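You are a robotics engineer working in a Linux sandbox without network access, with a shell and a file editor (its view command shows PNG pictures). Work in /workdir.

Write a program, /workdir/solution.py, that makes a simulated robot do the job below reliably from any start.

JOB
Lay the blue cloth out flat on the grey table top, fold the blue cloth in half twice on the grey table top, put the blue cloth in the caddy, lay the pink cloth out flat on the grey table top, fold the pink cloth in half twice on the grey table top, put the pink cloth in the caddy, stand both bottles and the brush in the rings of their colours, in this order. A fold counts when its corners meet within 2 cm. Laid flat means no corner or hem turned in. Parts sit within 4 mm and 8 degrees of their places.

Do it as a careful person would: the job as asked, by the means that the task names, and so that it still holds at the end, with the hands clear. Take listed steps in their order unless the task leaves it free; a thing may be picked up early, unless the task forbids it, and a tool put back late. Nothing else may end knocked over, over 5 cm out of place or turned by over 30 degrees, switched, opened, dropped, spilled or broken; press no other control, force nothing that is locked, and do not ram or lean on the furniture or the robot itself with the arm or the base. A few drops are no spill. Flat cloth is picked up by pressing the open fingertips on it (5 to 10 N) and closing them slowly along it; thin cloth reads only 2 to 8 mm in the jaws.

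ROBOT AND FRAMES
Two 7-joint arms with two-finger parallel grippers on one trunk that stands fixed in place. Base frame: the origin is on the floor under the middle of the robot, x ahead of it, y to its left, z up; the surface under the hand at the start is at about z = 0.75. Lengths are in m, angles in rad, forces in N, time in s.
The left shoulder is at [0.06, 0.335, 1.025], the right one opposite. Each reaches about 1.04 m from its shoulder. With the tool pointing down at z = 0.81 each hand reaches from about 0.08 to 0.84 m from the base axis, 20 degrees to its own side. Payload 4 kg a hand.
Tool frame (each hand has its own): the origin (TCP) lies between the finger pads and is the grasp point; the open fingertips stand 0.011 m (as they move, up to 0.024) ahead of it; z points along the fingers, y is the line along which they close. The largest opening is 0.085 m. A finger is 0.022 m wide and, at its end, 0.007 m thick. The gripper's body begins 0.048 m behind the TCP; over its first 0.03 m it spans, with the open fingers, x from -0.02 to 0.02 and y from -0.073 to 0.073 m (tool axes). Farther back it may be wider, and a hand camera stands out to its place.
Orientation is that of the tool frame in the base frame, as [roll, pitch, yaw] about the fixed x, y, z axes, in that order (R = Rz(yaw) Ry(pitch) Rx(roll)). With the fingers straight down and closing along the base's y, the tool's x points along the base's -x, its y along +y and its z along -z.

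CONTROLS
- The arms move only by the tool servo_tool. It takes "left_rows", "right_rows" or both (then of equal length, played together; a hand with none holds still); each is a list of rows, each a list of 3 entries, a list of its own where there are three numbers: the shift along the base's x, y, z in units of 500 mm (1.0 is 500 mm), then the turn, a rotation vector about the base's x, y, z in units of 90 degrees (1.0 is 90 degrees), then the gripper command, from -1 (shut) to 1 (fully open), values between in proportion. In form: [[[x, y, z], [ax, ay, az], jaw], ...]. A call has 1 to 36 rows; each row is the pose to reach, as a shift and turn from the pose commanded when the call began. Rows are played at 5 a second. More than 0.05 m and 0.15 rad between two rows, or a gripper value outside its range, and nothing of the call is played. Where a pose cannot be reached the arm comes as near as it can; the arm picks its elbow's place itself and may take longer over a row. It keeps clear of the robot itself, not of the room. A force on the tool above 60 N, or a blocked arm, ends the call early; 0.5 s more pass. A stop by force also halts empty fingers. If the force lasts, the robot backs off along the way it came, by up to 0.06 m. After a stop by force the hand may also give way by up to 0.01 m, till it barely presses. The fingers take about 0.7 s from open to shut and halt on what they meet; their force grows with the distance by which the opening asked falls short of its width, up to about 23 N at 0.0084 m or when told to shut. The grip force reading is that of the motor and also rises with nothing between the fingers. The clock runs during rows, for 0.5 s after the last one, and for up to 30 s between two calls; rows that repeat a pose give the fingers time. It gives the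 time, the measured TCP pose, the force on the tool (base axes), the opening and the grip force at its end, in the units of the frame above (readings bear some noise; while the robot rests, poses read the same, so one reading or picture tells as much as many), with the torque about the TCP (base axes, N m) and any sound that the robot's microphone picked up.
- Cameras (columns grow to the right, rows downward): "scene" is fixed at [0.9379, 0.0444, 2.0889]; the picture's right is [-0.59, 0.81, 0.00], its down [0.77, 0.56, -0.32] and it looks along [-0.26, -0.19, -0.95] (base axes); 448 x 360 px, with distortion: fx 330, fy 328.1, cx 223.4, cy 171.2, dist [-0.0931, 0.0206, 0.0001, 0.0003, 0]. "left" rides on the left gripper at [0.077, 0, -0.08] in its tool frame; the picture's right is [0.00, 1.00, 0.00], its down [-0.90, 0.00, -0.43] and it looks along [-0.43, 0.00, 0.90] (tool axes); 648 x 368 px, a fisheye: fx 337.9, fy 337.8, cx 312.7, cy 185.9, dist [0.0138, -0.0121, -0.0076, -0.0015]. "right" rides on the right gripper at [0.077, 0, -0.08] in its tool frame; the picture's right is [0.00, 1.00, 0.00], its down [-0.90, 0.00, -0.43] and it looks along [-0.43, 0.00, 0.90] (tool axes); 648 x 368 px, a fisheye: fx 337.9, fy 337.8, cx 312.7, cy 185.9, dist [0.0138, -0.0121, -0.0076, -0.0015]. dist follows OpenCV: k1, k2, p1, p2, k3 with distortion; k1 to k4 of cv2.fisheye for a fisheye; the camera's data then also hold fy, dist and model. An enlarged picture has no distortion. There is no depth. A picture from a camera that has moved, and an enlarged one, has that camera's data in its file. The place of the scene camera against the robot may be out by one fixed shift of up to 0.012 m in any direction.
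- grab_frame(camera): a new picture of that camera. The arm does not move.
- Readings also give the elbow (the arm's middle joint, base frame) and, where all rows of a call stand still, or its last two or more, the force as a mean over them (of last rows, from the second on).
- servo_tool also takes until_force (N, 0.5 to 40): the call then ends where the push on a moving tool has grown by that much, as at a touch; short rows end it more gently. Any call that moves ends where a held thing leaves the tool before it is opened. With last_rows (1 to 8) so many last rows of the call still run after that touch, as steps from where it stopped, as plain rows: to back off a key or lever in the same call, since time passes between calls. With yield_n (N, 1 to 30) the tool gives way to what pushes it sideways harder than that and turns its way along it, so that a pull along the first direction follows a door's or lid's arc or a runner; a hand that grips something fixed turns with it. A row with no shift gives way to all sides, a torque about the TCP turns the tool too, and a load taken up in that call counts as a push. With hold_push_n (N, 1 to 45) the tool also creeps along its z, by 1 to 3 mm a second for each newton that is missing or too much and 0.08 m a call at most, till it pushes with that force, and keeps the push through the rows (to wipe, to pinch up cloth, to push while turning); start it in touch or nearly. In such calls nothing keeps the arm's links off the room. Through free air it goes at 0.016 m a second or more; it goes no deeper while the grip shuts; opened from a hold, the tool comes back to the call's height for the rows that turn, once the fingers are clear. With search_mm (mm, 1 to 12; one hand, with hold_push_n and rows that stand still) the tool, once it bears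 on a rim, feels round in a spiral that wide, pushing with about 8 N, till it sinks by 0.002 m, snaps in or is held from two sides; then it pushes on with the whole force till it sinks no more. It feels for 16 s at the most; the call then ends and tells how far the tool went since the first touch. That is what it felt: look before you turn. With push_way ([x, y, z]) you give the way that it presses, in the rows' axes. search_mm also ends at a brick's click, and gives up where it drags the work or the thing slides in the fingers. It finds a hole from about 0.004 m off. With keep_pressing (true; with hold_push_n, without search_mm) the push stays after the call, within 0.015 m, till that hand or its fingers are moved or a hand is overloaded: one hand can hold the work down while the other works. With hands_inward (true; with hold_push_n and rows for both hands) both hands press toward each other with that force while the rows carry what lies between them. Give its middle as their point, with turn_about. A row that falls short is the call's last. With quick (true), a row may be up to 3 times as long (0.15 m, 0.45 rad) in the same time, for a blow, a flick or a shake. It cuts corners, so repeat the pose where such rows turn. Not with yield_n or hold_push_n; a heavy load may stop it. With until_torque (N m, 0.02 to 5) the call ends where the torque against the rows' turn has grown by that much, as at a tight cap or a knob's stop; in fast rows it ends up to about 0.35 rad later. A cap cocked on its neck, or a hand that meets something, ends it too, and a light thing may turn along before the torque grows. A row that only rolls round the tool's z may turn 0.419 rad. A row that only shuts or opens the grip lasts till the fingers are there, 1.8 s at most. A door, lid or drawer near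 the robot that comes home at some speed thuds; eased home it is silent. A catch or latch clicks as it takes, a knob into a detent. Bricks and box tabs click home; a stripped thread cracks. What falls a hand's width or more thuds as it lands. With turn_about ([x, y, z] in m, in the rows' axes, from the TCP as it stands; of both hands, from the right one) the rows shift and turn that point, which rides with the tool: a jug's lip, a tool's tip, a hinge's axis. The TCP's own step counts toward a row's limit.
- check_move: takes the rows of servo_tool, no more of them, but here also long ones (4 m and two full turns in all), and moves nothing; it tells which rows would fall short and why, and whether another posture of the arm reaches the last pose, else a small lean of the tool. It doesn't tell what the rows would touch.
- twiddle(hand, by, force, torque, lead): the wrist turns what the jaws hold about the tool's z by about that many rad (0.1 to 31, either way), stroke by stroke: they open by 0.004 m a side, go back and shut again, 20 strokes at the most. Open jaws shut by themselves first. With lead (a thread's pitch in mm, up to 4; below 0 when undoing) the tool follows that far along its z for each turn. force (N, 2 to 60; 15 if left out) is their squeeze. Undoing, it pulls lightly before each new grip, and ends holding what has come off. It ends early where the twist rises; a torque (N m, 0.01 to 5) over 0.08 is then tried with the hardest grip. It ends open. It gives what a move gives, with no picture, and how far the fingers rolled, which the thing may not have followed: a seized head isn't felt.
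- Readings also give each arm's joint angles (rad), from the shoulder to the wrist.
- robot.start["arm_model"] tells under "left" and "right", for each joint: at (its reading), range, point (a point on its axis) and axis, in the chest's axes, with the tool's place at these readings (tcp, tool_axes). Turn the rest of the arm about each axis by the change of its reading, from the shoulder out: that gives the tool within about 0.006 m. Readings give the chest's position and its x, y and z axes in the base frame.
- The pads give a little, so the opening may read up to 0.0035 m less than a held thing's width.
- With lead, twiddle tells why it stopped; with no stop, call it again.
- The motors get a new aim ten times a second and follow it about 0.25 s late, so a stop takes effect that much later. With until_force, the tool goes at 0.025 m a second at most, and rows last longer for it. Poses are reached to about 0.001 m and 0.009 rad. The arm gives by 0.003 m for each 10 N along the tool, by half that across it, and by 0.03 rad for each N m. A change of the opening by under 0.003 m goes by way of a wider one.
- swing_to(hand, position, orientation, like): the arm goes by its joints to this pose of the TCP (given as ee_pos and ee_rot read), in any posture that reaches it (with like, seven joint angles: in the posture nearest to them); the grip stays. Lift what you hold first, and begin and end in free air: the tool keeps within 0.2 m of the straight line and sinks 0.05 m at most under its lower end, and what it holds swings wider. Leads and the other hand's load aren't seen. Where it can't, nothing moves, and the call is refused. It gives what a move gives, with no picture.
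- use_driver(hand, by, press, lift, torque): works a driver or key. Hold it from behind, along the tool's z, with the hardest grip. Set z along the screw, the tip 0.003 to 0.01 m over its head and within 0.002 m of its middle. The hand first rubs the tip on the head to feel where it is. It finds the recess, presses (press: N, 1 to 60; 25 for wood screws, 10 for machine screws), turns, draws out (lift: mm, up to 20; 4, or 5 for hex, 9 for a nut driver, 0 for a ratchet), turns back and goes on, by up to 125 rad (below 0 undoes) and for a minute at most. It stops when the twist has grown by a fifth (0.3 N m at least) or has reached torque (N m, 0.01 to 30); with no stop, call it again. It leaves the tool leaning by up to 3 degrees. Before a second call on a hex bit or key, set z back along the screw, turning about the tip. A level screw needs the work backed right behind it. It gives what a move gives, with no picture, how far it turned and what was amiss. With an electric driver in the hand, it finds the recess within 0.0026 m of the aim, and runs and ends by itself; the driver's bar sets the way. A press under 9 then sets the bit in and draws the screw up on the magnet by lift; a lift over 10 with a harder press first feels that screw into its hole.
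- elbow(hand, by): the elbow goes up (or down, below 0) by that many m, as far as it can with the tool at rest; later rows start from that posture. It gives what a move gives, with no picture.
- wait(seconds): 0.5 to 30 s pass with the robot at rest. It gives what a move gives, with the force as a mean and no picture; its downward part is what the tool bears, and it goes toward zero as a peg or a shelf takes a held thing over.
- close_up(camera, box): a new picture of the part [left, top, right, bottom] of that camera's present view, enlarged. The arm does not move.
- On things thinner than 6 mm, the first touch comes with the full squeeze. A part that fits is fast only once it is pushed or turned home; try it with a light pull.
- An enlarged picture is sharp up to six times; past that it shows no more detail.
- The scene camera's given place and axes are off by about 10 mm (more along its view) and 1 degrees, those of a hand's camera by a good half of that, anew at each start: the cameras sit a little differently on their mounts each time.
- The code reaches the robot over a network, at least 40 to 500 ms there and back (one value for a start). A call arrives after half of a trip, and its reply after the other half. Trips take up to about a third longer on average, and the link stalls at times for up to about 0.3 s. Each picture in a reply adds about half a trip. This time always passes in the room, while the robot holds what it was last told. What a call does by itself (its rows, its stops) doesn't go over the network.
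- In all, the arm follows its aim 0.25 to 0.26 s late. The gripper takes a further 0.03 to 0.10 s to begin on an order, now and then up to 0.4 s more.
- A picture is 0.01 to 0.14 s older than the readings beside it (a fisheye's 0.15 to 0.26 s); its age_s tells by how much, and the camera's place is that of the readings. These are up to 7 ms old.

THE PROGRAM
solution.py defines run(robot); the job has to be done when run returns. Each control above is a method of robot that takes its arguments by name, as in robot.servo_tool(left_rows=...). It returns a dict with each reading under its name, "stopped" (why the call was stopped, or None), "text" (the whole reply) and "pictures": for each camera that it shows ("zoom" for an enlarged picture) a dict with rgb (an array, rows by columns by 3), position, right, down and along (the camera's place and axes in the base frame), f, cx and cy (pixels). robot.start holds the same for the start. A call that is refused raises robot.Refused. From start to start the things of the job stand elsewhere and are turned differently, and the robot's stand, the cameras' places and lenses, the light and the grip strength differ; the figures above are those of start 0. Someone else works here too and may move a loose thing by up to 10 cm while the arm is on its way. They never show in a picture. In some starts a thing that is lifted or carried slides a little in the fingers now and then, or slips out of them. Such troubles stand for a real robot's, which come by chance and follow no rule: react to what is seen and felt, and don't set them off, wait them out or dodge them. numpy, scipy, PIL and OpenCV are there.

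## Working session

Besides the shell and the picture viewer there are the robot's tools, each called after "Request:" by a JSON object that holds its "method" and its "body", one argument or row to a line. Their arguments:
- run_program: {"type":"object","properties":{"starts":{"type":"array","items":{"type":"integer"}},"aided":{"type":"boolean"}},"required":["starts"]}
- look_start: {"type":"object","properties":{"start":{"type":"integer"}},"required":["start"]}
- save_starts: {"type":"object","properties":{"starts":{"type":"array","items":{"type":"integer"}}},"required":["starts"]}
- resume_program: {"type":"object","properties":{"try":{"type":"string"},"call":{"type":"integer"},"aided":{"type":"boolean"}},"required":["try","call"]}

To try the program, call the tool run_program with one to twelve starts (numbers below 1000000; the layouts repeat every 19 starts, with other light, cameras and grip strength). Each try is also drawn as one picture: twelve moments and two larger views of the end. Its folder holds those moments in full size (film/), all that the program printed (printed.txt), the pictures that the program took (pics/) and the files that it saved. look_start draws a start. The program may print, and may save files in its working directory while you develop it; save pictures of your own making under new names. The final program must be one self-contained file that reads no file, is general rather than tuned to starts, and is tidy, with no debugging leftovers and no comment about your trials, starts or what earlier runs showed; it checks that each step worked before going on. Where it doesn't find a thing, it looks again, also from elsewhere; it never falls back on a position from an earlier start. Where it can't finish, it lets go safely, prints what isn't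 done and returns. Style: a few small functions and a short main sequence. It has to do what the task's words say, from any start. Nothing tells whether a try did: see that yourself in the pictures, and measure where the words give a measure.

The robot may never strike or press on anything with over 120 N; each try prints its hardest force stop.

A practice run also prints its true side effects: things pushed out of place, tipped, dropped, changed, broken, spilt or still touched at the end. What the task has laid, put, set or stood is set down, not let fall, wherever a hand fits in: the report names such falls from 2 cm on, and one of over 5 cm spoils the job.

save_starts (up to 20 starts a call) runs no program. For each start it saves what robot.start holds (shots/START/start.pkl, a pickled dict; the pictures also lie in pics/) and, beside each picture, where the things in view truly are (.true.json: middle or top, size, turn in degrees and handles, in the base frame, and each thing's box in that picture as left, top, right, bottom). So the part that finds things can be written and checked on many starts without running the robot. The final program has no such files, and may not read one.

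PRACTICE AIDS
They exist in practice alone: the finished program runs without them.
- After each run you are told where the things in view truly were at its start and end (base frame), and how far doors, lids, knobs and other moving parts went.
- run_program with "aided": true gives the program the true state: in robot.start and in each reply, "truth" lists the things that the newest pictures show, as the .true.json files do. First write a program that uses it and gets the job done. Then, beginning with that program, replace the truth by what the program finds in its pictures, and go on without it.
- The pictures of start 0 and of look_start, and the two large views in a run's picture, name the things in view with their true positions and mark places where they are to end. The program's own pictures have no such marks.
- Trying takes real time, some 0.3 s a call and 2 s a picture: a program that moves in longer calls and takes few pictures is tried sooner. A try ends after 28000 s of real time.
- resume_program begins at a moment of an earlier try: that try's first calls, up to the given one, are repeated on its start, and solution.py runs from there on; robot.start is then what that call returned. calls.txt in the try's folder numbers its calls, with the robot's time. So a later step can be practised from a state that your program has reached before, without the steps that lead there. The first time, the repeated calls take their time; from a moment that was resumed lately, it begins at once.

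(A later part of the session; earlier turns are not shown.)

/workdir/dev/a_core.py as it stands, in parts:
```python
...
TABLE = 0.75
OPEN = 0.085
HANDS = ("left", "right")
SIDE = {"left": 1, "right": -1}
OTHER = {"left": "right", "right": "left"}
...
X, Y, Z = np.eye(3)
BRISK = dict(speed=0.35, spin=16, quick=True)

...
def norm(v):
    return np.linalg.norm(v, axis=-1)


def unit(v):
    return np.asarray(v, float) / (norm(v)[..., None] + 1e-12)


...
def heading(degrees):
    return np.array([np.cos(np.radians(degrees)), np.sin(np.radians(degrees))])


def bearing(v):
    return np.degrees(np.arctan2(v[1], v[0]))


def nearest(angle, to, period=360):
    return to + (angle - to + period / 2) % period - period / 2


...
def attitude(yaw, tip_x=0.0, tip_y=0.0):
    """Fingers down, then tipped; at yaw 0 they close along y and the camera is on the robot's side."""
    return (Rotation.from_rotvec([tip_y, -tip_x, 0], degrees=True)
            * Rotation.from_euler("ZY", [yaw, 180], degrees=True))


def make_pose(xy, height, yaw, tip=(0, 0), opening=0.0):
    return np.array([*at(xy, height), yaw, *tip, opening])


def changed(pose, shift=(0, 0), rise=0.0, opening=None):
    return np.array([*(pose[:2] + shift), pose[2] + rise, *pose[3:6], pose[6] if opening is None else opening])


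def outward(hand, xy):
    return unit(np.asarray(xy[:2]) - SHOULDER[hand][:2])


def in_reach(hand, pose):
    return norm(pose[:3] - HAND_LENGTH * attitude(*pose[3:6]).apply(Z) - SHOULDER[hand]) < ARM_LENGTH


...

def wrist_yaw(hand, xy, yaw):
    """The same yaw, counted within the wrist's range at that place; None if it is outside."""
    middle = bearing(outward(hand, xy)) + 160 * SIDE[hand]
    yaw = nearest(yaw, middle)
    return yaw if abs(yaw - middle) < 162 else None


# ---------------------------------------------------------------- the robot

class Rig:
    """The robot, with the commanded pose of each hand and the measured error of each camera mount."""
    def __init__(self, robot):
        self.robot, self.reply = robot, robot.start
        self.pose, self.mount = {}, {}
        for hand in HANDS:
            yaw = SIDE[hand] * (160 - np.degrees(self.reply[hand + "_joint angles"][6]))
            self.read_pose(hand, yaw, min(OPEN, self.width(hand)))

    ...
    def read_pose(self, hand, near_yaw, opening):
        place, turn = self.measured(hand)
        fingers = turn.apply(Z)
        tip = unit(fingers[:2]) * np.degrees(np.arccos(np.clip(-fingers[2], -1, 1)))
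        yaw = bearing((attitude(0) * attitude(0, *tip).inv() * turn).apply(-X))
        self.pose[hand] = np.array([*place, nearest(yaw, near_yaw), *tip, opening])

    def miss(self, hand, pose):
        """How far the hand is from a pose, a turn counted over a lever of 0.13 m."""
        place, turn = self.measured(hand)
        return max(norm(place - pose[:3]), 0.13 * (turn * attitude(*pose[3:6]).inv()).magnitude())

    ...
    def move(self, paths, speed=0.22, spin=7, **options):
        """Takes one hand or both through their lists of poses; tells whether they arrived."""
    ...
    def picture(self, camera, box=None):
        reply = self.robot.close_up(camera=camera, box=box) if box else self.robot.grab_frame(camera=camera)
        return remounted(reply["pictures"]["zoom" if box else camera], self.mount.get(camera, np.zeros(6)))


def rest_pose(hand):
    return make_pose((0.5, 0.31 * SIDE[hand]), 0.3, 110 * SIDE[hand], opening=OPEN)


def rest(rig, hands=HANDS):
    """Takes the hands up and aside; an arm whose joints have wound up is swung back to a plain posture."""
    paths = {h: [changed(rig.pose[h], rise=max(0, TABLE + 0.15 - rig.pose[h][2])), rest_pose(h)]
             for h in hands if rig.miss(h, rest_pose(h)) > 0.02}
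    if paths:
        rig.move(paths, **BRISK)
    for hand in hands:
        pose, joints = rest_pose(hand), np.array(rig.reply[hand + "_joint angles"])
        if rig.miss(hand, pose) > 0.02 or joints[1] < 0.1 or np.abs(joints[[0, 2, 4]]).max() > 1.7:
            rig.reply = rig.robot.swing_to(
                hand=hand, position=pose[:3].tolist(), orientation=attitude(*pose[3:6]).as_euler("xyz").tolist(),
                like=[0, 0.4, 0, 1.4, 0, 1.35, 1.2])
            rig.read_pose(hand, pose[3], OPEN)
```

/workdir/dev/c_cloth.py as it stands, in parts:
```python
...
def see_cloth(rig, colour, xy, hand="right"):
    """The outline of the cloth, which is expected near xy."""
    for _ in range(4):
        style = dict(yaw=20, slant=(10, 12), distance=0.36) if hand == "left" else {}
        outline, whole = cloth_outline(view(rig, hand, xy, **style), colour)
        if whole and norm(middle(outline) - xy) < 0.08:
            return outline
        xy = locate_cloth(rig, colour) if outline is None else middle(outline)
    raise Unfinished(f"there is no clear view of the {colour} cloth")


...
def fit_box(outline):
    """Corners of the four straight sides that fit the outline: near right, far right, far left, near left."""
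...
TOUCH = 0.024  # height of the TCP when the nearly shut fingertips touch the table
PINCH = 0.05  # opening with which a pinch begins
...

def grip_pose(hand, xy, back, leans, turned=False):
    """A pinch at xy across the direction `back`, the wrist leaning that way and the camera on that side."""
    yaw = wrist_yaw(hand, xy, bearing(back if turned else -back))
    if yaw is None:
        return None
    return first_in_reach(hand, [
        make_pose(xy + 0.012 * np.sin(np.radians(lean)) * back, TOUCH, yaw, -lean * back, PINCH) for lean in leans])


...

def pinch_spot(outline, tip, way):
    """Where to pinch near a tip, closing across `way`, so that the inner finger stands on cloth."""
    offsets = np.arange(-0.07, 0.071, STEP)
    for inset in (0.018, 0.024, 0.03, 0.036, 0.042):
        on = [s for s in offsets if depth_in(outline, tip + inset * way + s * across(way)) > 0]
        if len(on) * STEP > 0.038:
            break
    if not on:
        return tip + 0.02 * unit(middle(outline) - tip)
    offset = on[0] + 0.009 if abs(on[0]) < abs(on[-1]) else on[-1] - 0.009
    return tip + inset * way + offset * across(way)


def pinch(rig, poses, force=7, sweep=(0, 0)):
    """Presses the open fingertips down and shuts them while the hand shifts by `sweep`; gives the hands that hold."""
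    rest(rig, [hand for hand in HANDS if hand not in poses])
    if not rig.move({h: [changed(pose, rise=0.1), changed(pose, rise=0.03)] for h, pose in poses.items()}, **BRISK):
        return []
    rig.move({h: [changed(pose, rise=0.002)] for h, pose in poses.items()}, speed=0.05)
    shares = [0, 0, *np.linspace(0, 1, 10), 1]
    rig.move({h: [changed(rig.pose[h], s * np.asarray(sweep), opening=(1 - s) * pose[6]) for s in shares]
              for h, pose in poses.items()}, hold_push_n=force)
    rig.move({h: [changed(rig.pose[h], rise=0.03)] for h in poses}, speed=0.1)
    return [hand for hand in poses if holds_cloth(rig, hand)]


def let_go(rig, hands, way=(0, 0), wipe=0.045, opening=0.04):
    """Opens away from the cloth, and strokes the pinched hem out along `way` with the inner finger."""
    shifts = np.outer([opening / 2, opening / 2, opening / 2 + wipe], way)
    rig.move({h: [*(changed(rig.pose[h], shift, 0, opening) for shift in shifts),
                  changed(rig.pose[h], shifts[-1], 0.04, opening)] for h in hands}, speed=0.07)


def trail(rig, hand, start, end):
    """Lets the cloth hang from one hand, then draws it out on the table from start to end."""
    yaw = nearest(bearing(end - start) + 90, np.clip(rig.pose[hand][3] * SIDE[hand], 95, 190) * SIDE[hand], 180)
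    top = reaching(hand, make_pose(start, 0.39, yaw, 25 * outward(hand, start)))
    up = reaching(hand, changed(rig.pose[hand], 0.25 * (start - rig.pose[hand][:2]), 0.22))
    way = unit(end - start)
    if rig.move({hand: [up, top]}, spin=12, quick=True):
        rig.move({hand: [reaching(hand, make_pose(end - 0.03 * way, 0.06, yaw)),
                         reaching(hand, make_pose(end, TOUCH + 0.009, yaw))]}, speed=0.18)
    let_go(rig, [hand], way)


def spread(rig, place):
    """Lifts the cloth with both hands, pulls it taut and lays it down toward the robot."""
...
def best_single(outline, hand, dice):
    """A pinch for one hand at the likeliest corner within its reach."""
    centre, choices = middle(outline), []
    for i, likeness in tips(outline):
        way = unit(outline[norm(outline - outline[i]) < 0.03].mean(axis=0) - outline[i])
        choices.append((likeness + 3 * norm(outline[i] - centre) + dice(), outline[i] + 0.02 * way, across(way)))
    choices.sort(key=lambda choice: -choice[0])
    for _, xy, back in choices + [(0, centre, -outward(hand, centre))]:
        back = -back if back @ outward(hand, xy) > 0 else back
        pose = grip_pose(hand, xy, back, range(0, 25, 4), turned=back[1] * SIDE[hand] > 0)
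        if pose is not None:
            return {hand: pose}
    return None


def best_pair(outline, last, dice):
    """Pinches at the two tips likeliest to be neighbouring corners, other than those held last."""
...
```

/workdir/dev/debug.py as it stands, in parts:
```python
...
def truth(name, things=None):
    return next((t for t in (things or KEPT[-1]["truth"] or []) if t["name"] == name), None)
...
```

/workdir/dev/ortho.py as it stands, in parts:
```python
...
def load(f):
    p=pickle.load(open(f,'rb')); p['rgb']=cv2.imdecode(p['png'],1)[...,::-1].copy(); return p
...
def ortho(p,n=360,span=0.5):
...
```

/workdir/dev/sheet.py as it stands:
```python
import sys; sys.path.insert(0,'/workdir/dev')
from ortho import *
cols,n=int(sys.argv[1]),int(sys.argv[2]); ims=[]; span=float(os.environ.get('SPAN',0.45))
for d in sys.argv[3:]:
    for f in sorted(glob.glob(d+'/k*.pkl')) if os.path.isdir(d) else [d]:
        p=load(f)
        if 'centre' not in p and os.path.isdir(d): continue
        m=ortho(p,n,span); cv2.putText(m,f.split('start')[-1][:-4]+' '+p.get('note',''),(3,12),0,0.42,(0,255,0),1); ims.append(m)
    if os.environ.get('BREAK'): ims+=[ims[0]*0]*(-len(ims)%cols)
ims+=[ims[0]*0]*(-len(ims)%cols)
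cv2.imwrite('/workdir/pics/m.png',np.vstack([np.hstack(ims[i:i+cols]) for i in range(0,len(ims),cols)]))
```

```bash
cd /workdir; BREAK=1 python3 dev/sheet.py 8 240 runs/010*; grep -hE "NOTOK|SWING|MOUNT" runs/010*/log.txt | grep -v "force on the tool changed" | cut -c1-210
```

```text
MOUNT {right: [0.0002, 0.0006, 0.0054, -0.0024, 0.0028, -0.0055]}
   #35 t=93 w168 rest left 0.500 0.310 1.050 110 0 0 0.085 miss 86 w 0.0815 F [-1.0, 0.4, -0.5] q -0.5 0.5 -1.0 1.6 0.4 1.3 -0.0 elb 0.43 NOTOK in row 12 (left hand): the arm was blocked (upper arm on something
  SWING {'hand': 'left', 'position': [0.5, 0.31, 1.05], 'orientation': [-3.141592653589793, 0.0, -1.2217304763960308], 'like': [0, 0.4, 0, 1.4, 0, 1.35, 1.2]}
   #56 t=160 w286 spread left 0.752 0.033 1.060 -90 35 -8 0.000 miss 220 w 0.0027 F [-0.1, 0.4, -0.1] q -0.1 1.3 -1.8 1.4 1.5 1.7 3.1 elb 0.37 NOTOK 
   #56 t=160 w286 spread right 0.752 -0.183 1.060 -270 35 8 0.000 miss 175 w 0.002 F [-0.1, 1.2, 0.5] q 0.9 0.9 1.3 1.4 -1.1 1.4 -0.9 elb -0.07 NOTOK 
   #57 t=162 w291 spread left 0.432 0.023 0.780 -90 0 -20 0.000 miss 140 w 0.0027 F [0.5, 0.8, -0.7] q -0.1 1.5 -1.9 1.6 1.6 1.7 3.1 elb 0.39 NOTOK 
   #57 t=162 w291 spread right 0.432 -0.173 0.780 -270 0 8 0.000 miss 148 w 0.002 F [0.4, 0.5, -0.7] q 1.0 0.9 1.3 1.7 -1.1 1.3 -0.9 elb -0.05 NOTOK 
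   #59 t=166 w297 rest left 0.500 0.310 1.050 110 0 0 0.085 miss 354 w 0.0551 F [-0.5, 0.0, 0.0] q -0.3 1.1 -1.8 1.7 1.2 1.5 2.4 elb 0.44 NOTOK in row 5 (left hand): the arm was blocked; the commanded pose is n
  SWING {'hand': 'left', 'position': [0.5, 0.31, 1.05], 'orientation': [-3.141592653589793, 0.0, -1.2217304763960308], 'like': [0, 0.4, 0, 1.4, 0, 1.35, 1.2]}
   #71 t=210 w379 rest left 0.500 0.310 1.050 110 0 0 0.085 miss 35 w 0.0851 F [0.3, -0.6, -0.2] q -0.6 0.5 -1.0 1.5 0.4 1.4 0.5 elb 0.44 NOTOK in row 13 (left hand): the arm was blocked (upper arm on something
  SWING {'hand': 'left', 'position': [0.5, 0.31, 1.05], 'orientation': [-3.141592653589793, 0.0, -1.2217304763960308], 'like': [0, 0.4, 0, 1.4, 0, 1.35, 1.2]}
MOUNT {right: [-0.0032, -0.0032, 0.0048, -0.0077, 0.0059, -0.0011]}
   #33 t=87 w147 rest left 0.500 0.310 1.050 110 0 0 0.085 miss 65 w 0.0853 F [-1.2, -1.0, 0.3] q -0.5 0.4 -1.0 1.6 0.4 1.3 0.2 elb 0.43 NOTOK in row 13 (left hand): the arm was blocked (upper arm on something 
  SWING {'hand': 'left', 'position': [0.5, 0.31, 1.05], 'orientation': [-3.141592653589793, 0.0, -1.2217304763960308], 'like': [0, 0.4, 0, 1.4, 0, 1.35, 1.2]}
   #56 t=162 w255 rest left 0.500 0.310 1.050 110 0 0 0.085 miss 71 w 0.0851 F [-0.3, 0.4, 0.1] q -0.5 0.5 -1.1 1.6 0.4 1.3 0.1 elb 0.43 NOTOK in row 13 (left hand): the arm was blocked (upper arm on something 
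  SWING {'hand': 'left', 'position': [0.5, 0.31, 1.05], 'orientation': [-3.141592653589793, 0.0, -1.2217304763960308], 'like': [0, 0.4, 0, 1.4, 0, 1.35, 1.2]}
MOUNT {right: [0.001, -0.0049, -0.0075, 0.0104, 0.0002, -0.0087]}
   #62 t=152 w231 rest right 0.500 -0.310 1.050 -110 0 0 0.085 miss 605 w 0.0001 F [-0.7, 0.9, -0.8] q 0.8 1.3 -1.2 0.6 1.2 1.6 1.9 elb -0.05 NOTOK 
  SWING {'hand': 'right', 'position': [0.5, -0.31, 1.05], 'orientation': [3.141592653589793, 0.0, 1.2217304763960308], 'like': [0, 0.4, 0, 1.4, 0, 1.35, 1.2]}
   #85 t=217 w348 spread left 0.802 0.235 1.060 270 35 -8 0.000 miss 179 w 0.0098 F [0.4, 1.2, 0.9] q 0.6 0.8 0.8 1.2 -0.7 1.2 -1.0 elb 0.17 NOTOK 
   #85 t=217 w348 spread right 0.802 0.015 1.060 90 35 8 0.000 miss 237 w 0.002 F [-0.4, -1.4, -0.1] q 0.1 1.3 -1.8 1.2 1.6 1.7 3.1 elb -0.30 NOTOK 
   #86 t=218 w351 spread left 0.482 0.220 0.780 270 0 -8 0.000 miss 216 w 0.0098 F [-0.5, 0.4, 0.0] q 0.6 0.8 0.8 1.3 -0.7 1.2 -1.0 elb 0.17 NOTOK 
   #86 t=218 w351 spread right 0.482 0.030 0.780 90 0 20 0.000 miss 187 w 0.002 F [0.3, 0.0, 0.1] q 0.1 1.3 -1.8 1.2 1.6 1.7 3.1 elb -0.31 NOTOK 
MOUNT {right: [0.0032, -0.0002, 0.0051, -0.0059, -0.0042, 0.0057]}
   #40 t=97 w146 spread left 0.750 0.240 1.060 270 35 -8 0.000 miss 184 w 0.002 F [-1.0, -0.2, 0.0] q 0.4 0.6 0.5 1.5 -0.4 1.0 -1.2 elb 0.24 NOTOK 
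   #40 t=97 w146 spread right 0.750 0.015 1.060 90 35 8 0.000 miss 233 w 0.0016 F [0.7, 0.1, -0.5] q 0.1 1.4 -1.9 1.3 1.6 1.8 3.1 elb -0.31 NOTOK 
   #41 t=99 w151 spread left 0.430 0.230 0.780 270 0 -8 0.000 miss 108 w 0.002 F [0.6, 0.5, 1.1] q 0.4 0.6 0.4 1.8 -0.5 0.8 -1.2 elb 0.24 NOTOK 
   #41 t=99 w151 spread right 0.430 0.020 0.780 90 0 20 0.000 miss 119 w 0.0016 F [0.4, -0.3, -1.2] q 0.0 1.5 -1.9 1.5 1.6 1.7 3.1 elb -0.35 NOTOK 
MOUNT {right: [0.0022, 0.0072, -0.0051, -0.0041, 0.0079, -0.0019]}
   #51 t=138 w225 spread left 0.750 0.184 1.060 270 35 -8 0.000 miss 155 w 0.0021 F [0.2, -0.1, -0.4] q 0.6 0.6 0.7 1.4 -0.6 1.1 -1.2 elb 0.20 NOTOK 
   #51 t=138 w225 spread right 0.750 -0.034 1.060 90 35 8 0.000 miss 205 w 0.0014 F [0.7, -0.8, -0.1] q 0.1 1.2 -1.7 1.2 1.5 1.7 3.1 elb -0.31 NOTOK 
   #52 t=140 w229 spread left 0.430 0.161 0.780 270 0 -8 0.000 miss 108 w 0.0021 F [-0.8, -0.2, 0.7] q 0.7 0.7 0.7 1.8 -0.7 0.8 -1.2 elb 0.17 NOTOK 
   #52 t=140 w229 spread right 0.430 -0.011 0.780 90 0 20 0.000 miss 123 w 0.0014 F [-0.4, 0.5, -0.1] q -0.1 1.5 -1.9 1.6 1.6 1.6 3.1 elb -0.38 NOTOK 
MOUNT {right: [0.0001, 0.0062, -0.0057, 0.0018, 0.0031, 0.0074]}
```

View /workdir/pics/m.png

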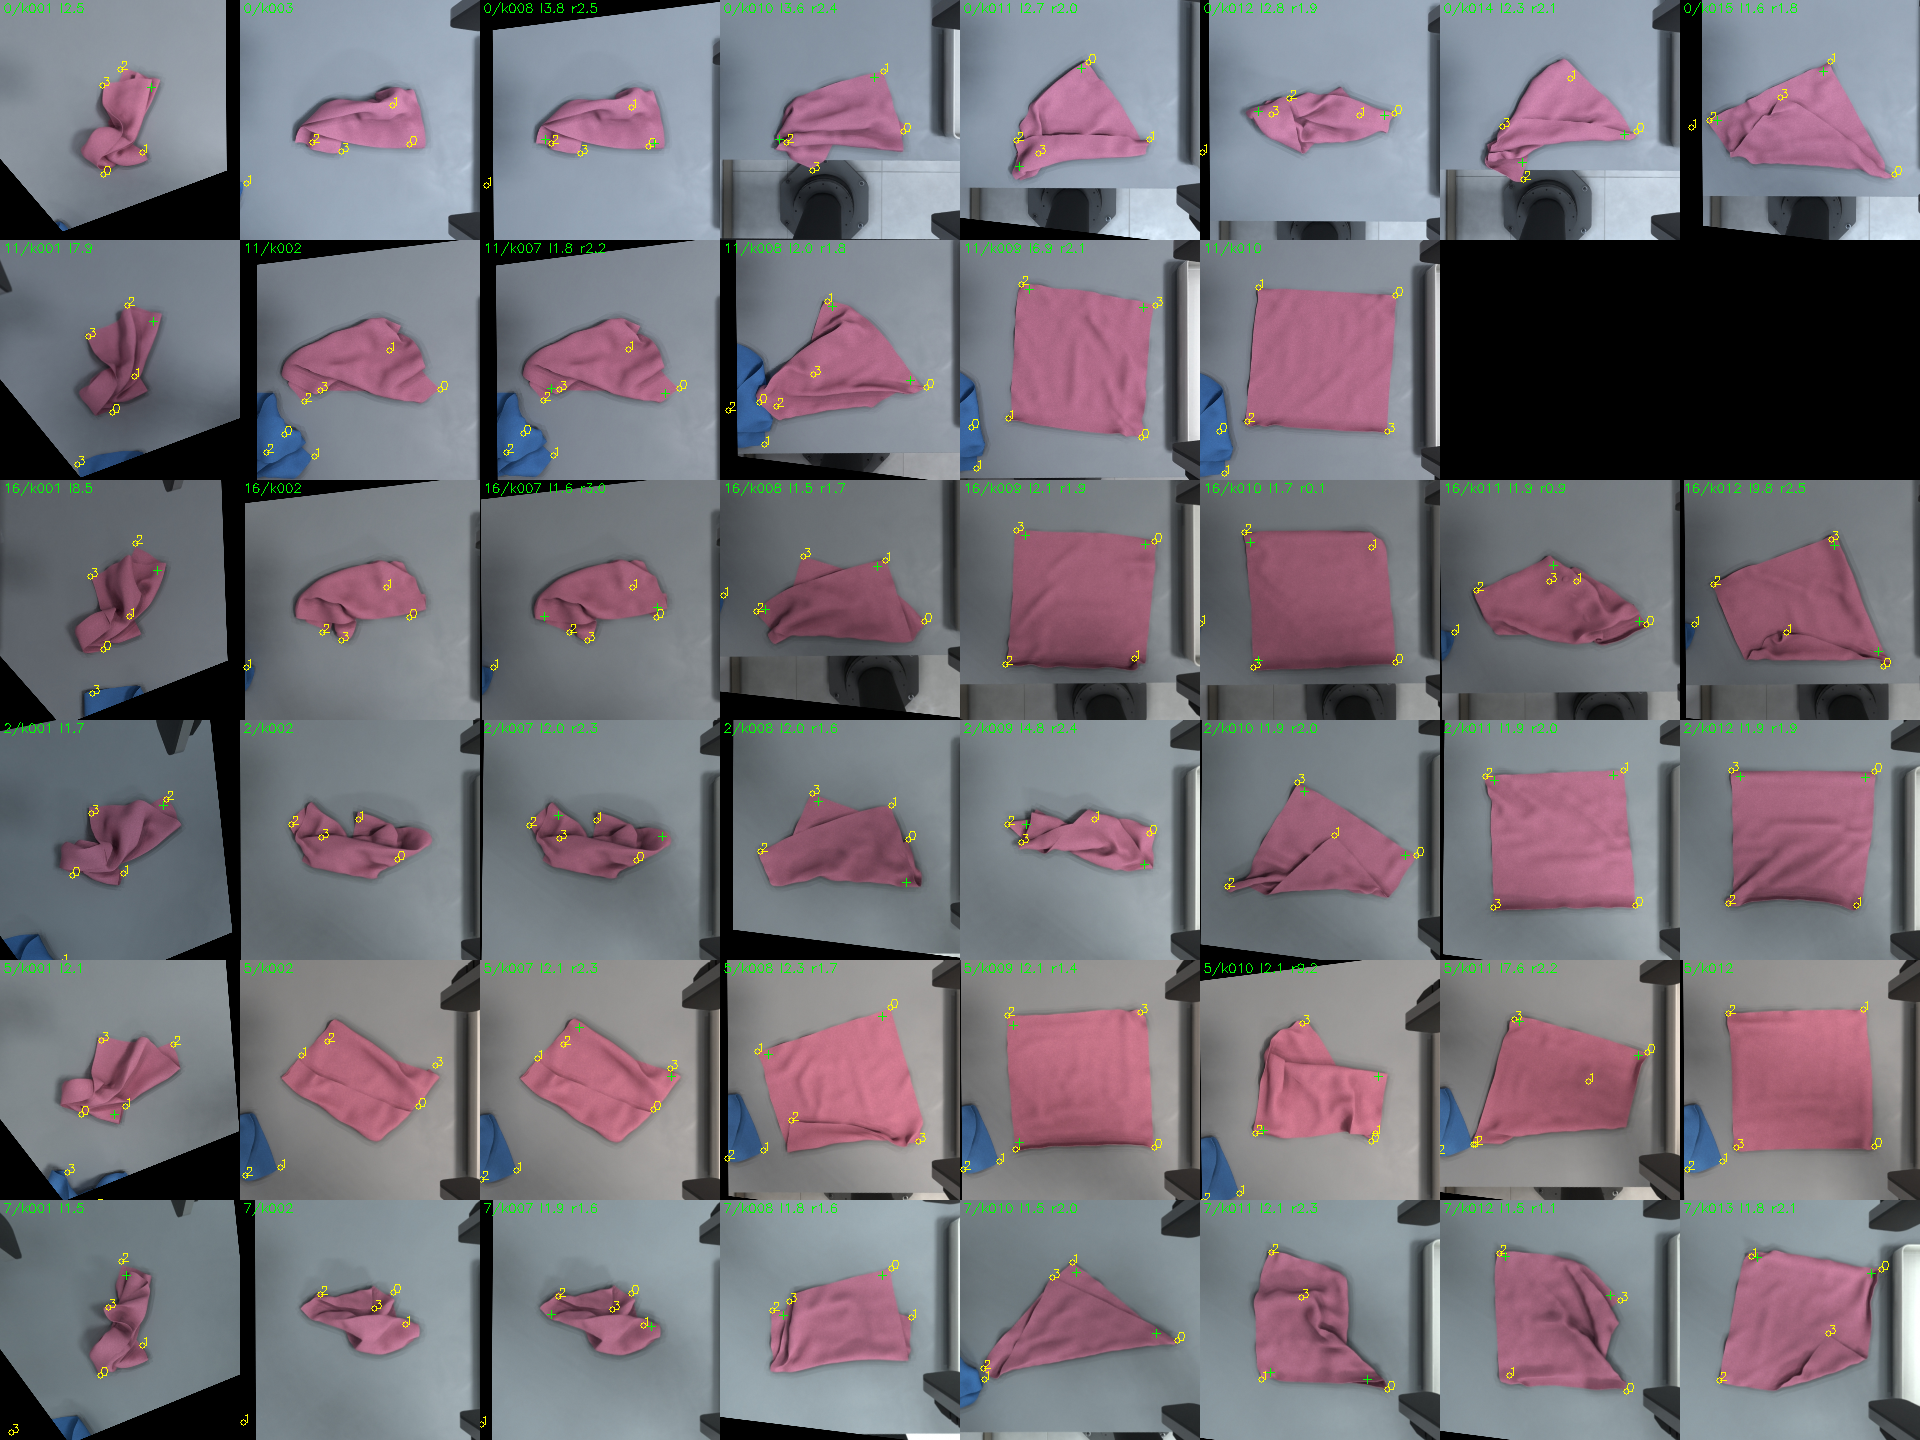

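```bash
cd /workdir; grep -h " left " runs/010_start2/log.txt | grep elb | head -42 | sed -E 's/ w[0-9]+//; s/miss.*\] q/q/' | cut -c1-120; grep -h SEEN runs/010_start{11,2,5}/log.txt | grep -E "cover (0\.9|1\.)" | cut -c1-230; python3 - <<'EOF'
import sys; sys.path.insert(0,'dev')
from ortho import *
ims=[]
for f in ('010_start11/k010','010_start2/k011','010_start5/k009','010_start16/k009','005_start5/k007','005_start5/k011'):
    p=load('runs/'+f+'.pkl'); t=[t for t in p['truth'] if t.get('lies_open',0)>0.8][0]; p['centre']=t['centre']; p['truth']=None
    ims.append(ortho(p,640,0.32)[480:])
cv2.imwrite('pics/m.png',np.hstack([np.vstack(ims[:3]),np.vstack(ims[3:])]))
EOF
```

```text
   #1 t=4 rest left 0.500 0.310 1.050 110 0 0 0.085 q -0.7 0.6 -1.3 1.4 0.6 1.5 0.7 elb 0.48  
   #3 t=8 view left 0.563 0.288 1.016 20 -4 7 0.085 q -0.4 0.9 -1.4 1.2 1.0 1.8 2.0 elb 0.47  
   #5 t=10 pinch left 0.685 0.235 0.804 75 -0 -0 0.050 q -0.1 1.1 -0.7 1.0 0.7 1.2 1.3 elb 0.39  
   #6 t=11 pinch left 0.685 0.235 0.776 75 -0 -0 0.050 q -0.1 1.1 -0.7 1.0 0.7 1.2 1.3 elb 0.38  
   #7 t=15 pinch left 0.685 0.235 0.776 75 -0 -0 0.000 q -0.1 1.1 -0.7 1.1 0.7 1.2 1.3 elb 0.39  
   #8 t=16 pinch left 0.685 0.235 0.806 75 -0 -0 0.000 q -0.1 1.1 -0.7 1.0 0.7 1.2 1.3 elb 0.38  
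   #9 t=20 trail left 0.560 -0.005 1.140 180 21 -14 0.000 q 0.7 0.4 0.2 1.2 -0.1 1.2 -0.5 elb 0.23  
   #10 t=24 trail left 0.560 0.255 0.783 180 0 0 0.000 q 0.2 0.8 0.2 1.6 -0.2 0.7 0.0 elb 0.27  
   #11 t=27 let_go left 0.560 0.320 0.823 180 0 0 0.040 q 0.1 0.7 0.2 1.6 -0.2 0.8 0.1 elb 0.30  
   #12 t=29 rest left 0.500 0.310 1.050 110 0 0 0.085 q -0.4 0.4 -0.7 1.4 0.3 1.4 0.9 elb 0.40  
   #25 t=54 pinch left 0.577 0.221 0.804 258 -1 -4 0.050 q 0.4 0.8 0.4 1.5 -0.5 0.9 -1.2 elb 0.21  
   #26 t=55 pinch left 0.577 0.221 0.776 258 -1 -4 0.050 q 0.4 0.9 0.4 1.6 -0.5 0.8 -1.1 elb 0.21  
   #27 t=63 pinch left 0.577 0.221 0.776 258 -1 -4 0.000 q 0.4 0.9 0.4 1.6 -0.5 0.8 -1.1 elb 0.21  
   #28 t=65 pinch left 0.577 0.221 0.806 258 -1 -4 0.000 q 0.4 0.8 0.4 1.5 -0.5 0.9 -1.2 elb 0.21  
   #29 t=67 spread left 0.750 0.224 1.060 270 35 -8 0.000 q 0.4 0.6 0.5 1.3 -0.5 0.8 -1.3 elb 0.24  
   #30 t=71 spread left 0.750 0.369 1.060 270 35 -8 0.000 q 0.3 0.5 0.5 1.3 -0.6 0.8 -1.2 elb 0.27 NOTOK in row 14 (righ
   #31 t=74 spread left 0.430 0.272 0.780 270 0 -8 0.000 q 0.3 0.6 0.3 2.1 -0.7 0.5 -1.0 elb 0.27  
   #32 t=77 let_go left 0.365 0.272 0.820 270 0 -8 0.040 q 0.3 0.4 0.4 2.3 -0.6 0.5 -1.0 elb 0.28  
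   #33 t=80 rest left 0.500 0.310 1.050 110 0 0 0.085 q -0.6 0.6 -1.2 1.4 0.5 1.5 0.7 elb 0.47  
   #36 t=87 pinch left 0.537 0.203 0.804 227 -3 -3 0.050 q 0.4 0.7 0.3 1.6 -0.4 0.9 -0.8 elb 0.22  
   #37 t=89 pinch left 0.537 0.203 0.776 227 -3 -3 0.050 q 0.4 0.8 0.3 1.6 -0.4 0.8 -0.7 elb 0.22  
   #38 t=94 pinch left 0.537 0.203 0.776 227 -3 -3 0.000 q 0.4 0.8 0.3 1.6 -0.4 0.8 -0.7 elb 0.21  
   #39 t=95 pinch left 0.537 0.203 0.806 227 -3 -3 0.000 q 0.4 0.8 0.3 1.6 -0.4 0.9 -0.8 elb 0.22  
   #40 t=97 spread left 0.750 0.240 1.060 270 35 -8 0.000 q 0.4 0.6 0.5 1.5 -0.4 1.0 -1.2 elb 0.24 NOTOK 
   #41 t=99 spread left 0.430 0.230 0.780 270 0 -8 0.000 q 0.4 0.6 0.4 1.8 -0.5 0.8 -1.2 elb 0.24 NOTOK 
   #42 t=102 let_go left 0.449 0.230 0.888 266 4 -7 0.040 q 0.5 0.4 0.5 2.0 -0.5 0.8 -1.3 elb 0.25  
   #43 t=104 rest left 0.500 0.310 1.050 110 0 0 0.085 q -0.7 0.7 -1.5 1.4 0.7 1.6 0.5 elb 0.52  
   #46 t=112 pinch left 0.548 0.228 0.804 252 -1 -4 0.050 q 0.4 0.8 0.4 1.6 -0.5 0.9 -1.0 elb 0.22  
   #47 t=113 pinch left 0.548 0.228 0.776 252 -1 -4 0.050 q 0.4 0.8 0.4 1.6 -0.5 0.8 -1.0 elb 0.22  
   #48 t=123 pinch left 0.548 0.228 0.776 252 -1 -4 0.000 q 0.4 0.8 0.4 1.6 -0.5 0.8 -1.0 elb 0.22  
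   #49 t=125 pinch left 0.548 0.228 0.806 252 -1 -4 0.000 q 0.4 0.8 0.4 1.6 -0.5 0.9 -1.0 elb 0.22  
   #50 t=128 spread left 0.750 0.248 1.060 270 35 -8 0.000 q 0.4 0.6 0.5 1.3 -0.6 0.8 -1.3 elb 0.26  
   #51 t=132 spread left 0.750 0.369 1.060 270 35 -8 0.000 q 0.2 0.5 0.5 1.3 -0.6 0.8 -1.1 elb 0.29 NOTOK in row 17 (rig
   #52 t=135 spread left 0.430 0.308 0.780 270 0 -8 0.000 q 0.2 0.6 0.3 2.1 -0.7 0.5 -0.9 elb 0.30  
   #53 t=138 let_go left 0.365 0.308 0.820 270 0 -8 0.040 q 0.2 0.4 0.4 2.3 -0.6 0.5 -0.9 elb 0.30  
   #54 t=141 rest left 0.500 0.310 1.050 110 0 0 0.085 q -0.6 0.5 -1.0 1.4 0.4 1.4 0.8 elb 0.44  
   #57 t=147 pinch left 0.583 0.168 0.804 238 -2 -3 0.050 q 0.6 0.9 0.7 1.4 -0.7 1.0 -0.8 elb 0.15  
   #58 t=149 pinch left 0.583 0.168 0.776 238 -2 -3 0.050 q 0.6 0.9 0.6 1.5 -0.7 1.0 -0.8 elb 0.14  
   #59 t=158 pinch left 0.583 0.168 0.776 238 -2 -3 0.000 q 0.6 0.9 0.6 1.5 -0.7 1.0 -0.8 elb 0.14  
   #60 t=160 pinch left 0.583 0.168 0.806 238 -2 -3 0.000 q 0.6 0.9 0.6 1.5 -0.6 1.0 -0.8 elb 0.14  
   #61 t=163 spread left 0.750 0.238 1.060 270 35 -8 0.000 q 0.6 0.6 0.8 1.3 -0.8 0.9 -1.2 elb 0.20  
   #62 t=165 spread left 0.750 0.369 1.060 270 35 -8 0.000 q 0.5 0.6 0.8 1.3 -0.8 0.9 -1.1 elb 0.22 NOTOK in row 5 (righ
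SEEN k009 #47 t=128 pink cover 0.96 [[254, 256, 263, 248], [3, 4, 10, 2], 6] [[0.378, -0.202, 0.754], [0.413, 0.046, 0.762], [0.664, 0.022, 0.751], [0.626, -0.228, 0.751]] 0.92 0.763
SEEN k010 #59 t=170 pink cover 1.00 [[258, 262, 258, 264], [1, 4, 2, 0], 4] [[0.652, -0.214, 0.752], [0.667, 0.043, 0.752], [0.415, 0.064, 0.766], [0.397, -0.199, 0.762]] 0.95 0.766
SEEN k011 #67 t=178 pink cover 0.98 [[257, 250, 252, 267], [1, 3, 1, 0], 9] [[0.391, -0.004, 0.762], [0.643, 0.018, 0.751], [0.633, 0.278, 0.751], [0.387, 0.262, 0.765]] 0.93 0.765
SEEN k012 #78 t=213 pink cover 0.94 [[250, 274, 240, 241], [3, 8, 1, 7], 17] [[0.649, -0.015, 0.751], [0.398, 0.02, 0.767], [0.402, 0.26, 0.763], [0.651, 0.254, 0.751]] 0.9 0.767
SEEN k009 #46 t=120 pink cover 0.97 [[254, 265, 246, 260], [1, 14, 4, 2], 10] [[0.406, -0.05, 0.755], [0.403, 0.21, 0.764], [0.653, 0.225, 0.752], [0.659, -0.024, 0.751]] 0.93 0.764
SEEN k012 #78 t=216 pink cover 1.00 [[261, 257, 257, 263], [0, 6, 1, 2], 6] [[0.407, -0.043, 0.761], [0.665, -0.024, 0.755], [0.657, 0.229, 0.763], [0.405, 0.214, 0.762]] 0.95 0.763
```

View /workdir/pics/m.png

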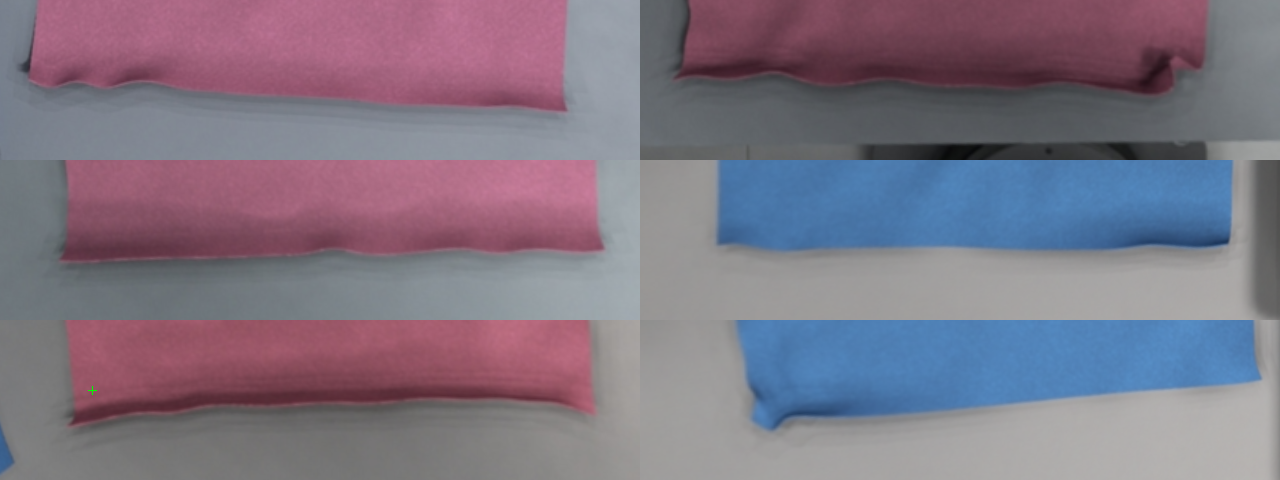

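```bash
cd /workdir; python3 - <<'EOF'
s=open('dev/a_core.py').read()
a=s.index('def wrist_yaw'); b=s.index('# ---------------------------------------------------------------- the robot')
s=s[:a]+'''def wrist_allows(hand, xy, yaw):
    return -2 < (yaw - bearing(outward(hand, xy))) * SIDE[hand] < 325


'''+s[b:]
a=s.index('def rest_pose')
s=s[:a]+'''def rest(rig, hands=HANDS):
    """Takes the hands up and aside; an arm whose elbow has wandered is swung back to a plain posture."""
    poses = {h: make_pose((0.52, rig.between + REST[h][0]), 0.28, REST[h][1], opening=OPEN) for h in hands}
    paths = {h: [changed(rig.pose[h], rise=max(0, TABLE + 0.15 - rig.pose[h][2])), pose]
             for h, pose in poses.items() if rig.miss(h, pose) > 0.02}
    if paths:
        rig.move(paths, **BRISK)
    for hand in paths:
        pose, joints = poses[hand], np.array(rig.reply[hand + "_joint angles"])
        if rig.miss(hand, pose) > 0.02 or joints[1] < 0.1 or not -0.6 < joints[2] < 1.4:
            rig.reply = rig.robot.swing_to(
                hand=hand, position=pose[:3].tolist(), orientation=attitude(*pose[3:6]).as_euler("xyz").tolist(),
                like=[0.3, 0.4, 0.1, 1.4, 0, 1.35, float(np.radians(160 - abs(pose[3])))])
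            rig.read_pose(hand, pose[3], rig.pose[hand][6])
'''
s=s.replace('''BRISK = dict''','''# Side offset and yaw of a resting hand. A high yaw keeps the left elbow in, clear of the wall.
REST = {"left": (0.23, 250), "right": (-0.3, -150)}
BRISK = dict''')
s=s.replace('''        self.pose, self.mount = {}, {}
''','''        self.pose, self.mount = {}, {}
        self.between = self.reply["left_ee_pos"][1] - REST["left"][0]
''')
open('dev/a_core.py','w').write(s)

s=open('dev/c_cloth.py').read()
s=s.replace('dict(yaw=20, slant=(10, 12), distance=0.36)','dict(yaw=180, slant=(-5, 14), distance=0.36)')
a=s.index('def grip_pose'); b=s.index('def pinch_spot')
s=s[:a]+'''def grip_pose(hand, xy, yaw, back, leans, opening=PINCH):
    """A pinch at xy, with the wrist leaning toward `back` by the first of the leans that the arm reaches."""
    poses = [make_pose(xy + 0.02 * np.sin(np.radians(lean)) * back, TOUCH + 0.007 * abs(np.sin(np.radians(lean))),
                       yaw, -lean * back, opening) for lean in leans]
    return next((pose for pose in poses if in_reach(hand, pose)), None)


def pair_poses(left, right):
    """Pinches for both hands that close across the line between them, or None if the hands cannot."""
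    gap, poses = norm(left - right), {}
    for hand, xy, back in (("left", left, unit(left - right)), ("right", right, unit(right - left))):
        yaw, least = nearest(bearing(-back), 270 * SIDE[hand]), np.interp(gap, (0.09, 0.16), (12, 4))
        if not wrist_allows(hand, xy, yaw):
            yaw, least = yaw - 180 * SIDE[hand], np.interp(gap, (0.12, 0.21), (32, 6))
        poses[hand] = grip_pose(hand, xy, yaw, back, [*np.arange(least, 32, 4), *([0, -6, -12] if gap > 0.19 else [])])
        if poses[hand] is None:
            return None
    return poses


'''+s[b:]
s=s.replace('''        pose = grip_pose(hand, xy, back, range(0, 25, 4), turned=back[1] * SIDE[hand] > 0)
''','''        pose = grip_pose(hand, xy, nearest(bearing(back), 205 * SIDE[hand], 180), back, range(0, 25, 4))
''')
s=s.replace('''nearest(bearing(end - start) + 90, np.clip(rig.pose[hand][3] * SIDE[hand], 95, 190) * SIDE[hand], 180)''','''nearest(bearing(end - start) + 90, 205 * SIDE[hand], 180)''')
a=s.index('def let_go'); b=s.index('def trail')
s=s[:a]+'''def let_go(rig, hands, way=(0, 0), wipe=0.045, sink=0.004, opening=0.04):
    """Opens away from the cloth, and strokes the pinched hem out along `way` with the inner finger."""
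    stations = ((0, 0), (0, -sink), (0, -sink), (wipe, -sink), (wipe, -sink), (wipe, 0.04))
    rig.move({h: [changed(rig.pose[h], (opening / 2 + shift) * np.asarray(way), rise, opening)
                  for shift, rise in stations] for h in hands}, speed=0.07)


'''+s[b:]
s=s.replace("shares = [0, 0, *np.linspace(0, 1, 10), 1]","shares = [0, 0, *np.linspace(0, 1, 10 if np.any(sweep) else 3), 1]")
open('dev/c_cloth.py','w').write(s)
EOF
cat > dev/d_fold.py <<'EOF'


# ---------------------------------------------------------------- folding

def take_edge(rig, spots, yaws, way, depth, force):
    """Gathers all layers at each hand's spot on an edge: the inner finger clamps them, the outer sweeps them in."""
    opening, poses = depth + 0.01, {}
    for hand, xy in spots.items():
        yaw = nearest(bearing(way) + 90, yaws[hand], 180)
        least = 0 if len(spots) == 1 else np.interp(norm(spots["left"] - spots["right"]), (0.1, 0.2), (LEANS[hand], 0))
        poses[hand] = grip_pose(hand, xy + way * (depth - opening / 2), yaw, -heading(yaw), np.arange(least, 40, 3), opening)
    return pinch(rig, poses, force, way * opening / 2)


def fold(rig, corners, goals, yaws, depth, force, clear, short):
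    way = unit(sum(goals.values()) - sum(corners.values()))
    inset = {h: 0.018 * unit(corners[OTHER[h]] - corners[h]) for h in HANDS}
    held = take_edge(rig, {h: corners[h] + inset[h] for h in HANDS}, yaws, way, depth, force)
    arc = ((0.2, 0.06), (0.5, 0.08), (0.8, 0.05), (1, 0.012), (1, 0))
    rig.move({h: [changed(rig.pose[h], share * (goals[h] - corners[h] - (2 * depth + short) * way), height + clear - 0.032)
                  for share, height in arc] for h in HANDS}, speed=0.12)
    let_go(rig, HANDS, way, depth + 0.02)
EOF
cat > dev/e8.py <<'EOF'

ROUNDS = 6
LEANS = {"left": 0, "right": 20}
def run(robot):
    rig = Rig(robot)
    rig.mount["right"] = np.array([0.0032, -0.0002, 0.0051, -0.0059, -0.0042, 0.0057])
    caddy = np.array([0.472, -0.165]); colour = "pink"
    place = np.array([max(0.53, caddy[0] - 0.04), caddy[1] + 0.29]); rig.between = place[1]
    o = see_cloth(rig, colour, place)
    nr, fr, fl, nl = fit_box(o)
    pinch(rig, best_pair(o, np.array([nr, nl]), lambda: 0))
    spread(rig, place)
    o = see_cloth(rig, colour, place)
    nr, fr, fl, nl = fit_box(o)
    fold(rig, dict(left=nl, right=nr), dict(left=fl, right=fr), dict(left=270, right=-270), 0.03, 8, 0.008, 0.0)
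    o = see_cloth(rig, colour, place + [0.065, 0])
    nr, fr, fl, nl = fit_box(o)
    fold(rig, dict(left=fr, right=nr), dict(left=fl, right=nl), dict(left=180, right=0), 0.04, 12, 0.011, 0.0)
    o = see_cloth(rig, colour, place + [0.065, 0.065])
    nr, fr, fl, nl = fit_box(o)
    take_edge(rig, dict(right=(nr + fr) / 2), dict(right=-180), unit(nl + fl - nr - fr), 0.035, 12)
    rig.move({"right": [changed(rig.pose["right"], [0, 0.06, ], 0.08), changed(rig.pose["right"], [0, 0.06], 0.16), make_pose(caddy + [0.15, 0], 0.21, -270)]}, speed=0.15)
    rig.picture("right"); print(truth("pink cloth"))
    rig.move({"right": [make_pose(caddy + [0.15, 0], 0.14, -270), make_pose(caddy + [0.07, 0], 0.05, -270), make_pose(caddy + [0.055, 0], 0.04, -270)]}, speed=0.12)
    let_go(rig, ["right"], -X[:2], 0.04, 0.004, 0.03)
    o = see_cloth(rig, colour, caddy + [0.08, 0])
EOF
cat dev/[a-d]_*.py dev/e8.py dev/debug.py > solution.py; grep MOUNT runs/010_start2/log.txt
```

```text
MOUNT {right: [0.0032, -0.0002, 0.0051, -0.0059, -0.0042, 0.0057]}
```

Request:
{"method": "resume_program", "body": {
  "try": "010_start2",
  "call": 67,
  "aided": true
}}

```text
start 2: the program crashed; ended at 239 s after 29 calls; force stops 0; side effects: none; picture: runs/011_start2/film.png
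truly, at the start (base frame, m): blue cloth middle [0.361, 0.48, 0.768], its own corners [[0.378, 0.494, 0.751], [0.392, 0.423, 0.761], [0.373, 0.483, 0.801], [0.404, 0.559, 0.751]], 27% lying open; grey table top top [0.65, 0.1, 0.75], turned 90.0 degrees; caddy top [0.472, -0.165, 0.754], turned -90.0 degrees; pink cloth middle [0.599, 0.326, 0.767], its own corners [[0.555, 0.405, 0.751], [0.559, 0.308, 0.751], [0.698, 0.228, 0.751], [0.672, 0.368, 0.757]], 28% lying open; spray bottle middle [0.287, -0.34, 0.81], turned -95.0 degrees; polish bottle middle [0.52, -0.365, 0.795], turned 34.0 degrees; dusting brush middle [0.481, -0.429, 0.798], turned 127.0 degrees; panel caddy middle [0.472, -0.188, 0.77], turned -90.0 degrees
truly, at the end (base frame, m): blue cloth middle [0.361, 0.48, 0.768], its own corners [[0.378, 0.494, 0.751], [0.392, 0.423, 0.761], [0.373, 0.483, 0.801], [0.404, 0.559, 0.751]], 27% lying open; grey table top top [0.65, 0.1, 0.75], turned 90.0 degrees; caddy top [0.472, -0.165, 0.754], turned -90.0 degrees; pink cloth middle [0.646, 0.139, 0.755], its own corners [[0.716, 0.007, 0.751], [0.68, 0.02, 0.768], [0.682, 0.271, 0.777], [0.696, 0.269, 0.751]], 44% lying open; spray bottle middle [0.287, -0.34, 0.81], turned -95.0 degrees; polish bottle middle [0.52, -0.365, 0.795], turned 34.0 degrees; dusting brush middle [0.481, -0.429, 0.798], turned 127.0 degrees; panel caddy middle [0.472, -0.188, 0.77], turned -90.0 degrees
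Traceback (most recent call last):
  File "solution.py", line 646, in run
    _run(Spy(robot))
    ~~~~^^^^^^^^^^^^
  File "solution.py", line 572, in run
    o = see_cloth(rig, colour, place + [0.065, 0])
  File "solution.py", line 630, in g
    r = f(*a, **k)
  File "solution.py", line 324, in see_cloth
    raise Unfinished(f"there is no clear view of the {colour} cloth")
<run_path>.Unfinished: there is no clear view of the pink cloth
```

```bash
cd /workdir; SPAN=0.32 python3 dev/sheet.py 5 380 runs/011*; grep -hE "NOTOK|SWING|SEEN|WIDTHS" runs/011*/log.txt | grep -v "force on the tool changed" | cut -c1-230
```

```text
SEEN k000 #3 t=182 pink cover 0.98 [[258, 250, 252, 267], [1, 3, 0, 1], 8] [[0.391, -0.004, 0.762], [0.643, 0.018, 0.751], [0.633, 0.278, 0.751], [0.387, 0.262, 0.765]] 0.93 0.765
WIDTHS [0.0021, 0.0016]
SEEN k001 #14 t=213 pink cover 0.96 [[262, 270, 246, 243], [15, 5, 2, 6], 16] [[0.665, 0.0, 0.751], [0.422, 0.01, 0.769], [0.399, 0.256, 0.759], [0.645, 0.268, 0.751]] 0.93 0.769
WIDTHS [0.0022, 0.0016]
   #22 t=232 w78 view right 0.582 0.060 1.071 -90 2 17 0.085 miss 402 w 0.0404 F [1.2, 0.0, -0.6] q 0.5 1.4 1.1 0.0 -1.1 1.7 -2.0 elb -0.14 NOTOK 
   #24 t=234 w81 view right 0.635 -0.010 1.071 -90 3 17 0.085 miss 402 w 0.0852 F [-0.2, 0.3, -0.4] q 0.5 1.4 1.1 0.0 -1.1 1.7 -2.0 elb -0.13 NOTOK 
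   #26 t=236 w83 view right 0.636 0.003 1.071 -90 2 17 0.085 miss 402 w 0.0852 F [-0.1, 0.0, 0.8] q 0.5 1.3 1.1 0.0 -1.1 1.8 -2.0 elb -0.13 NOTOK 
   #28 t=239 w85 view right 0.637 0.016 1.071 -90 2 17 0.085 miss 402 w 0.0852 F [-0.5, 0.1, 0.8] q 0.5 1.3 1.1 0.0 -1.1 1.8 -2.0 elb -0.14 NOTOK 
```

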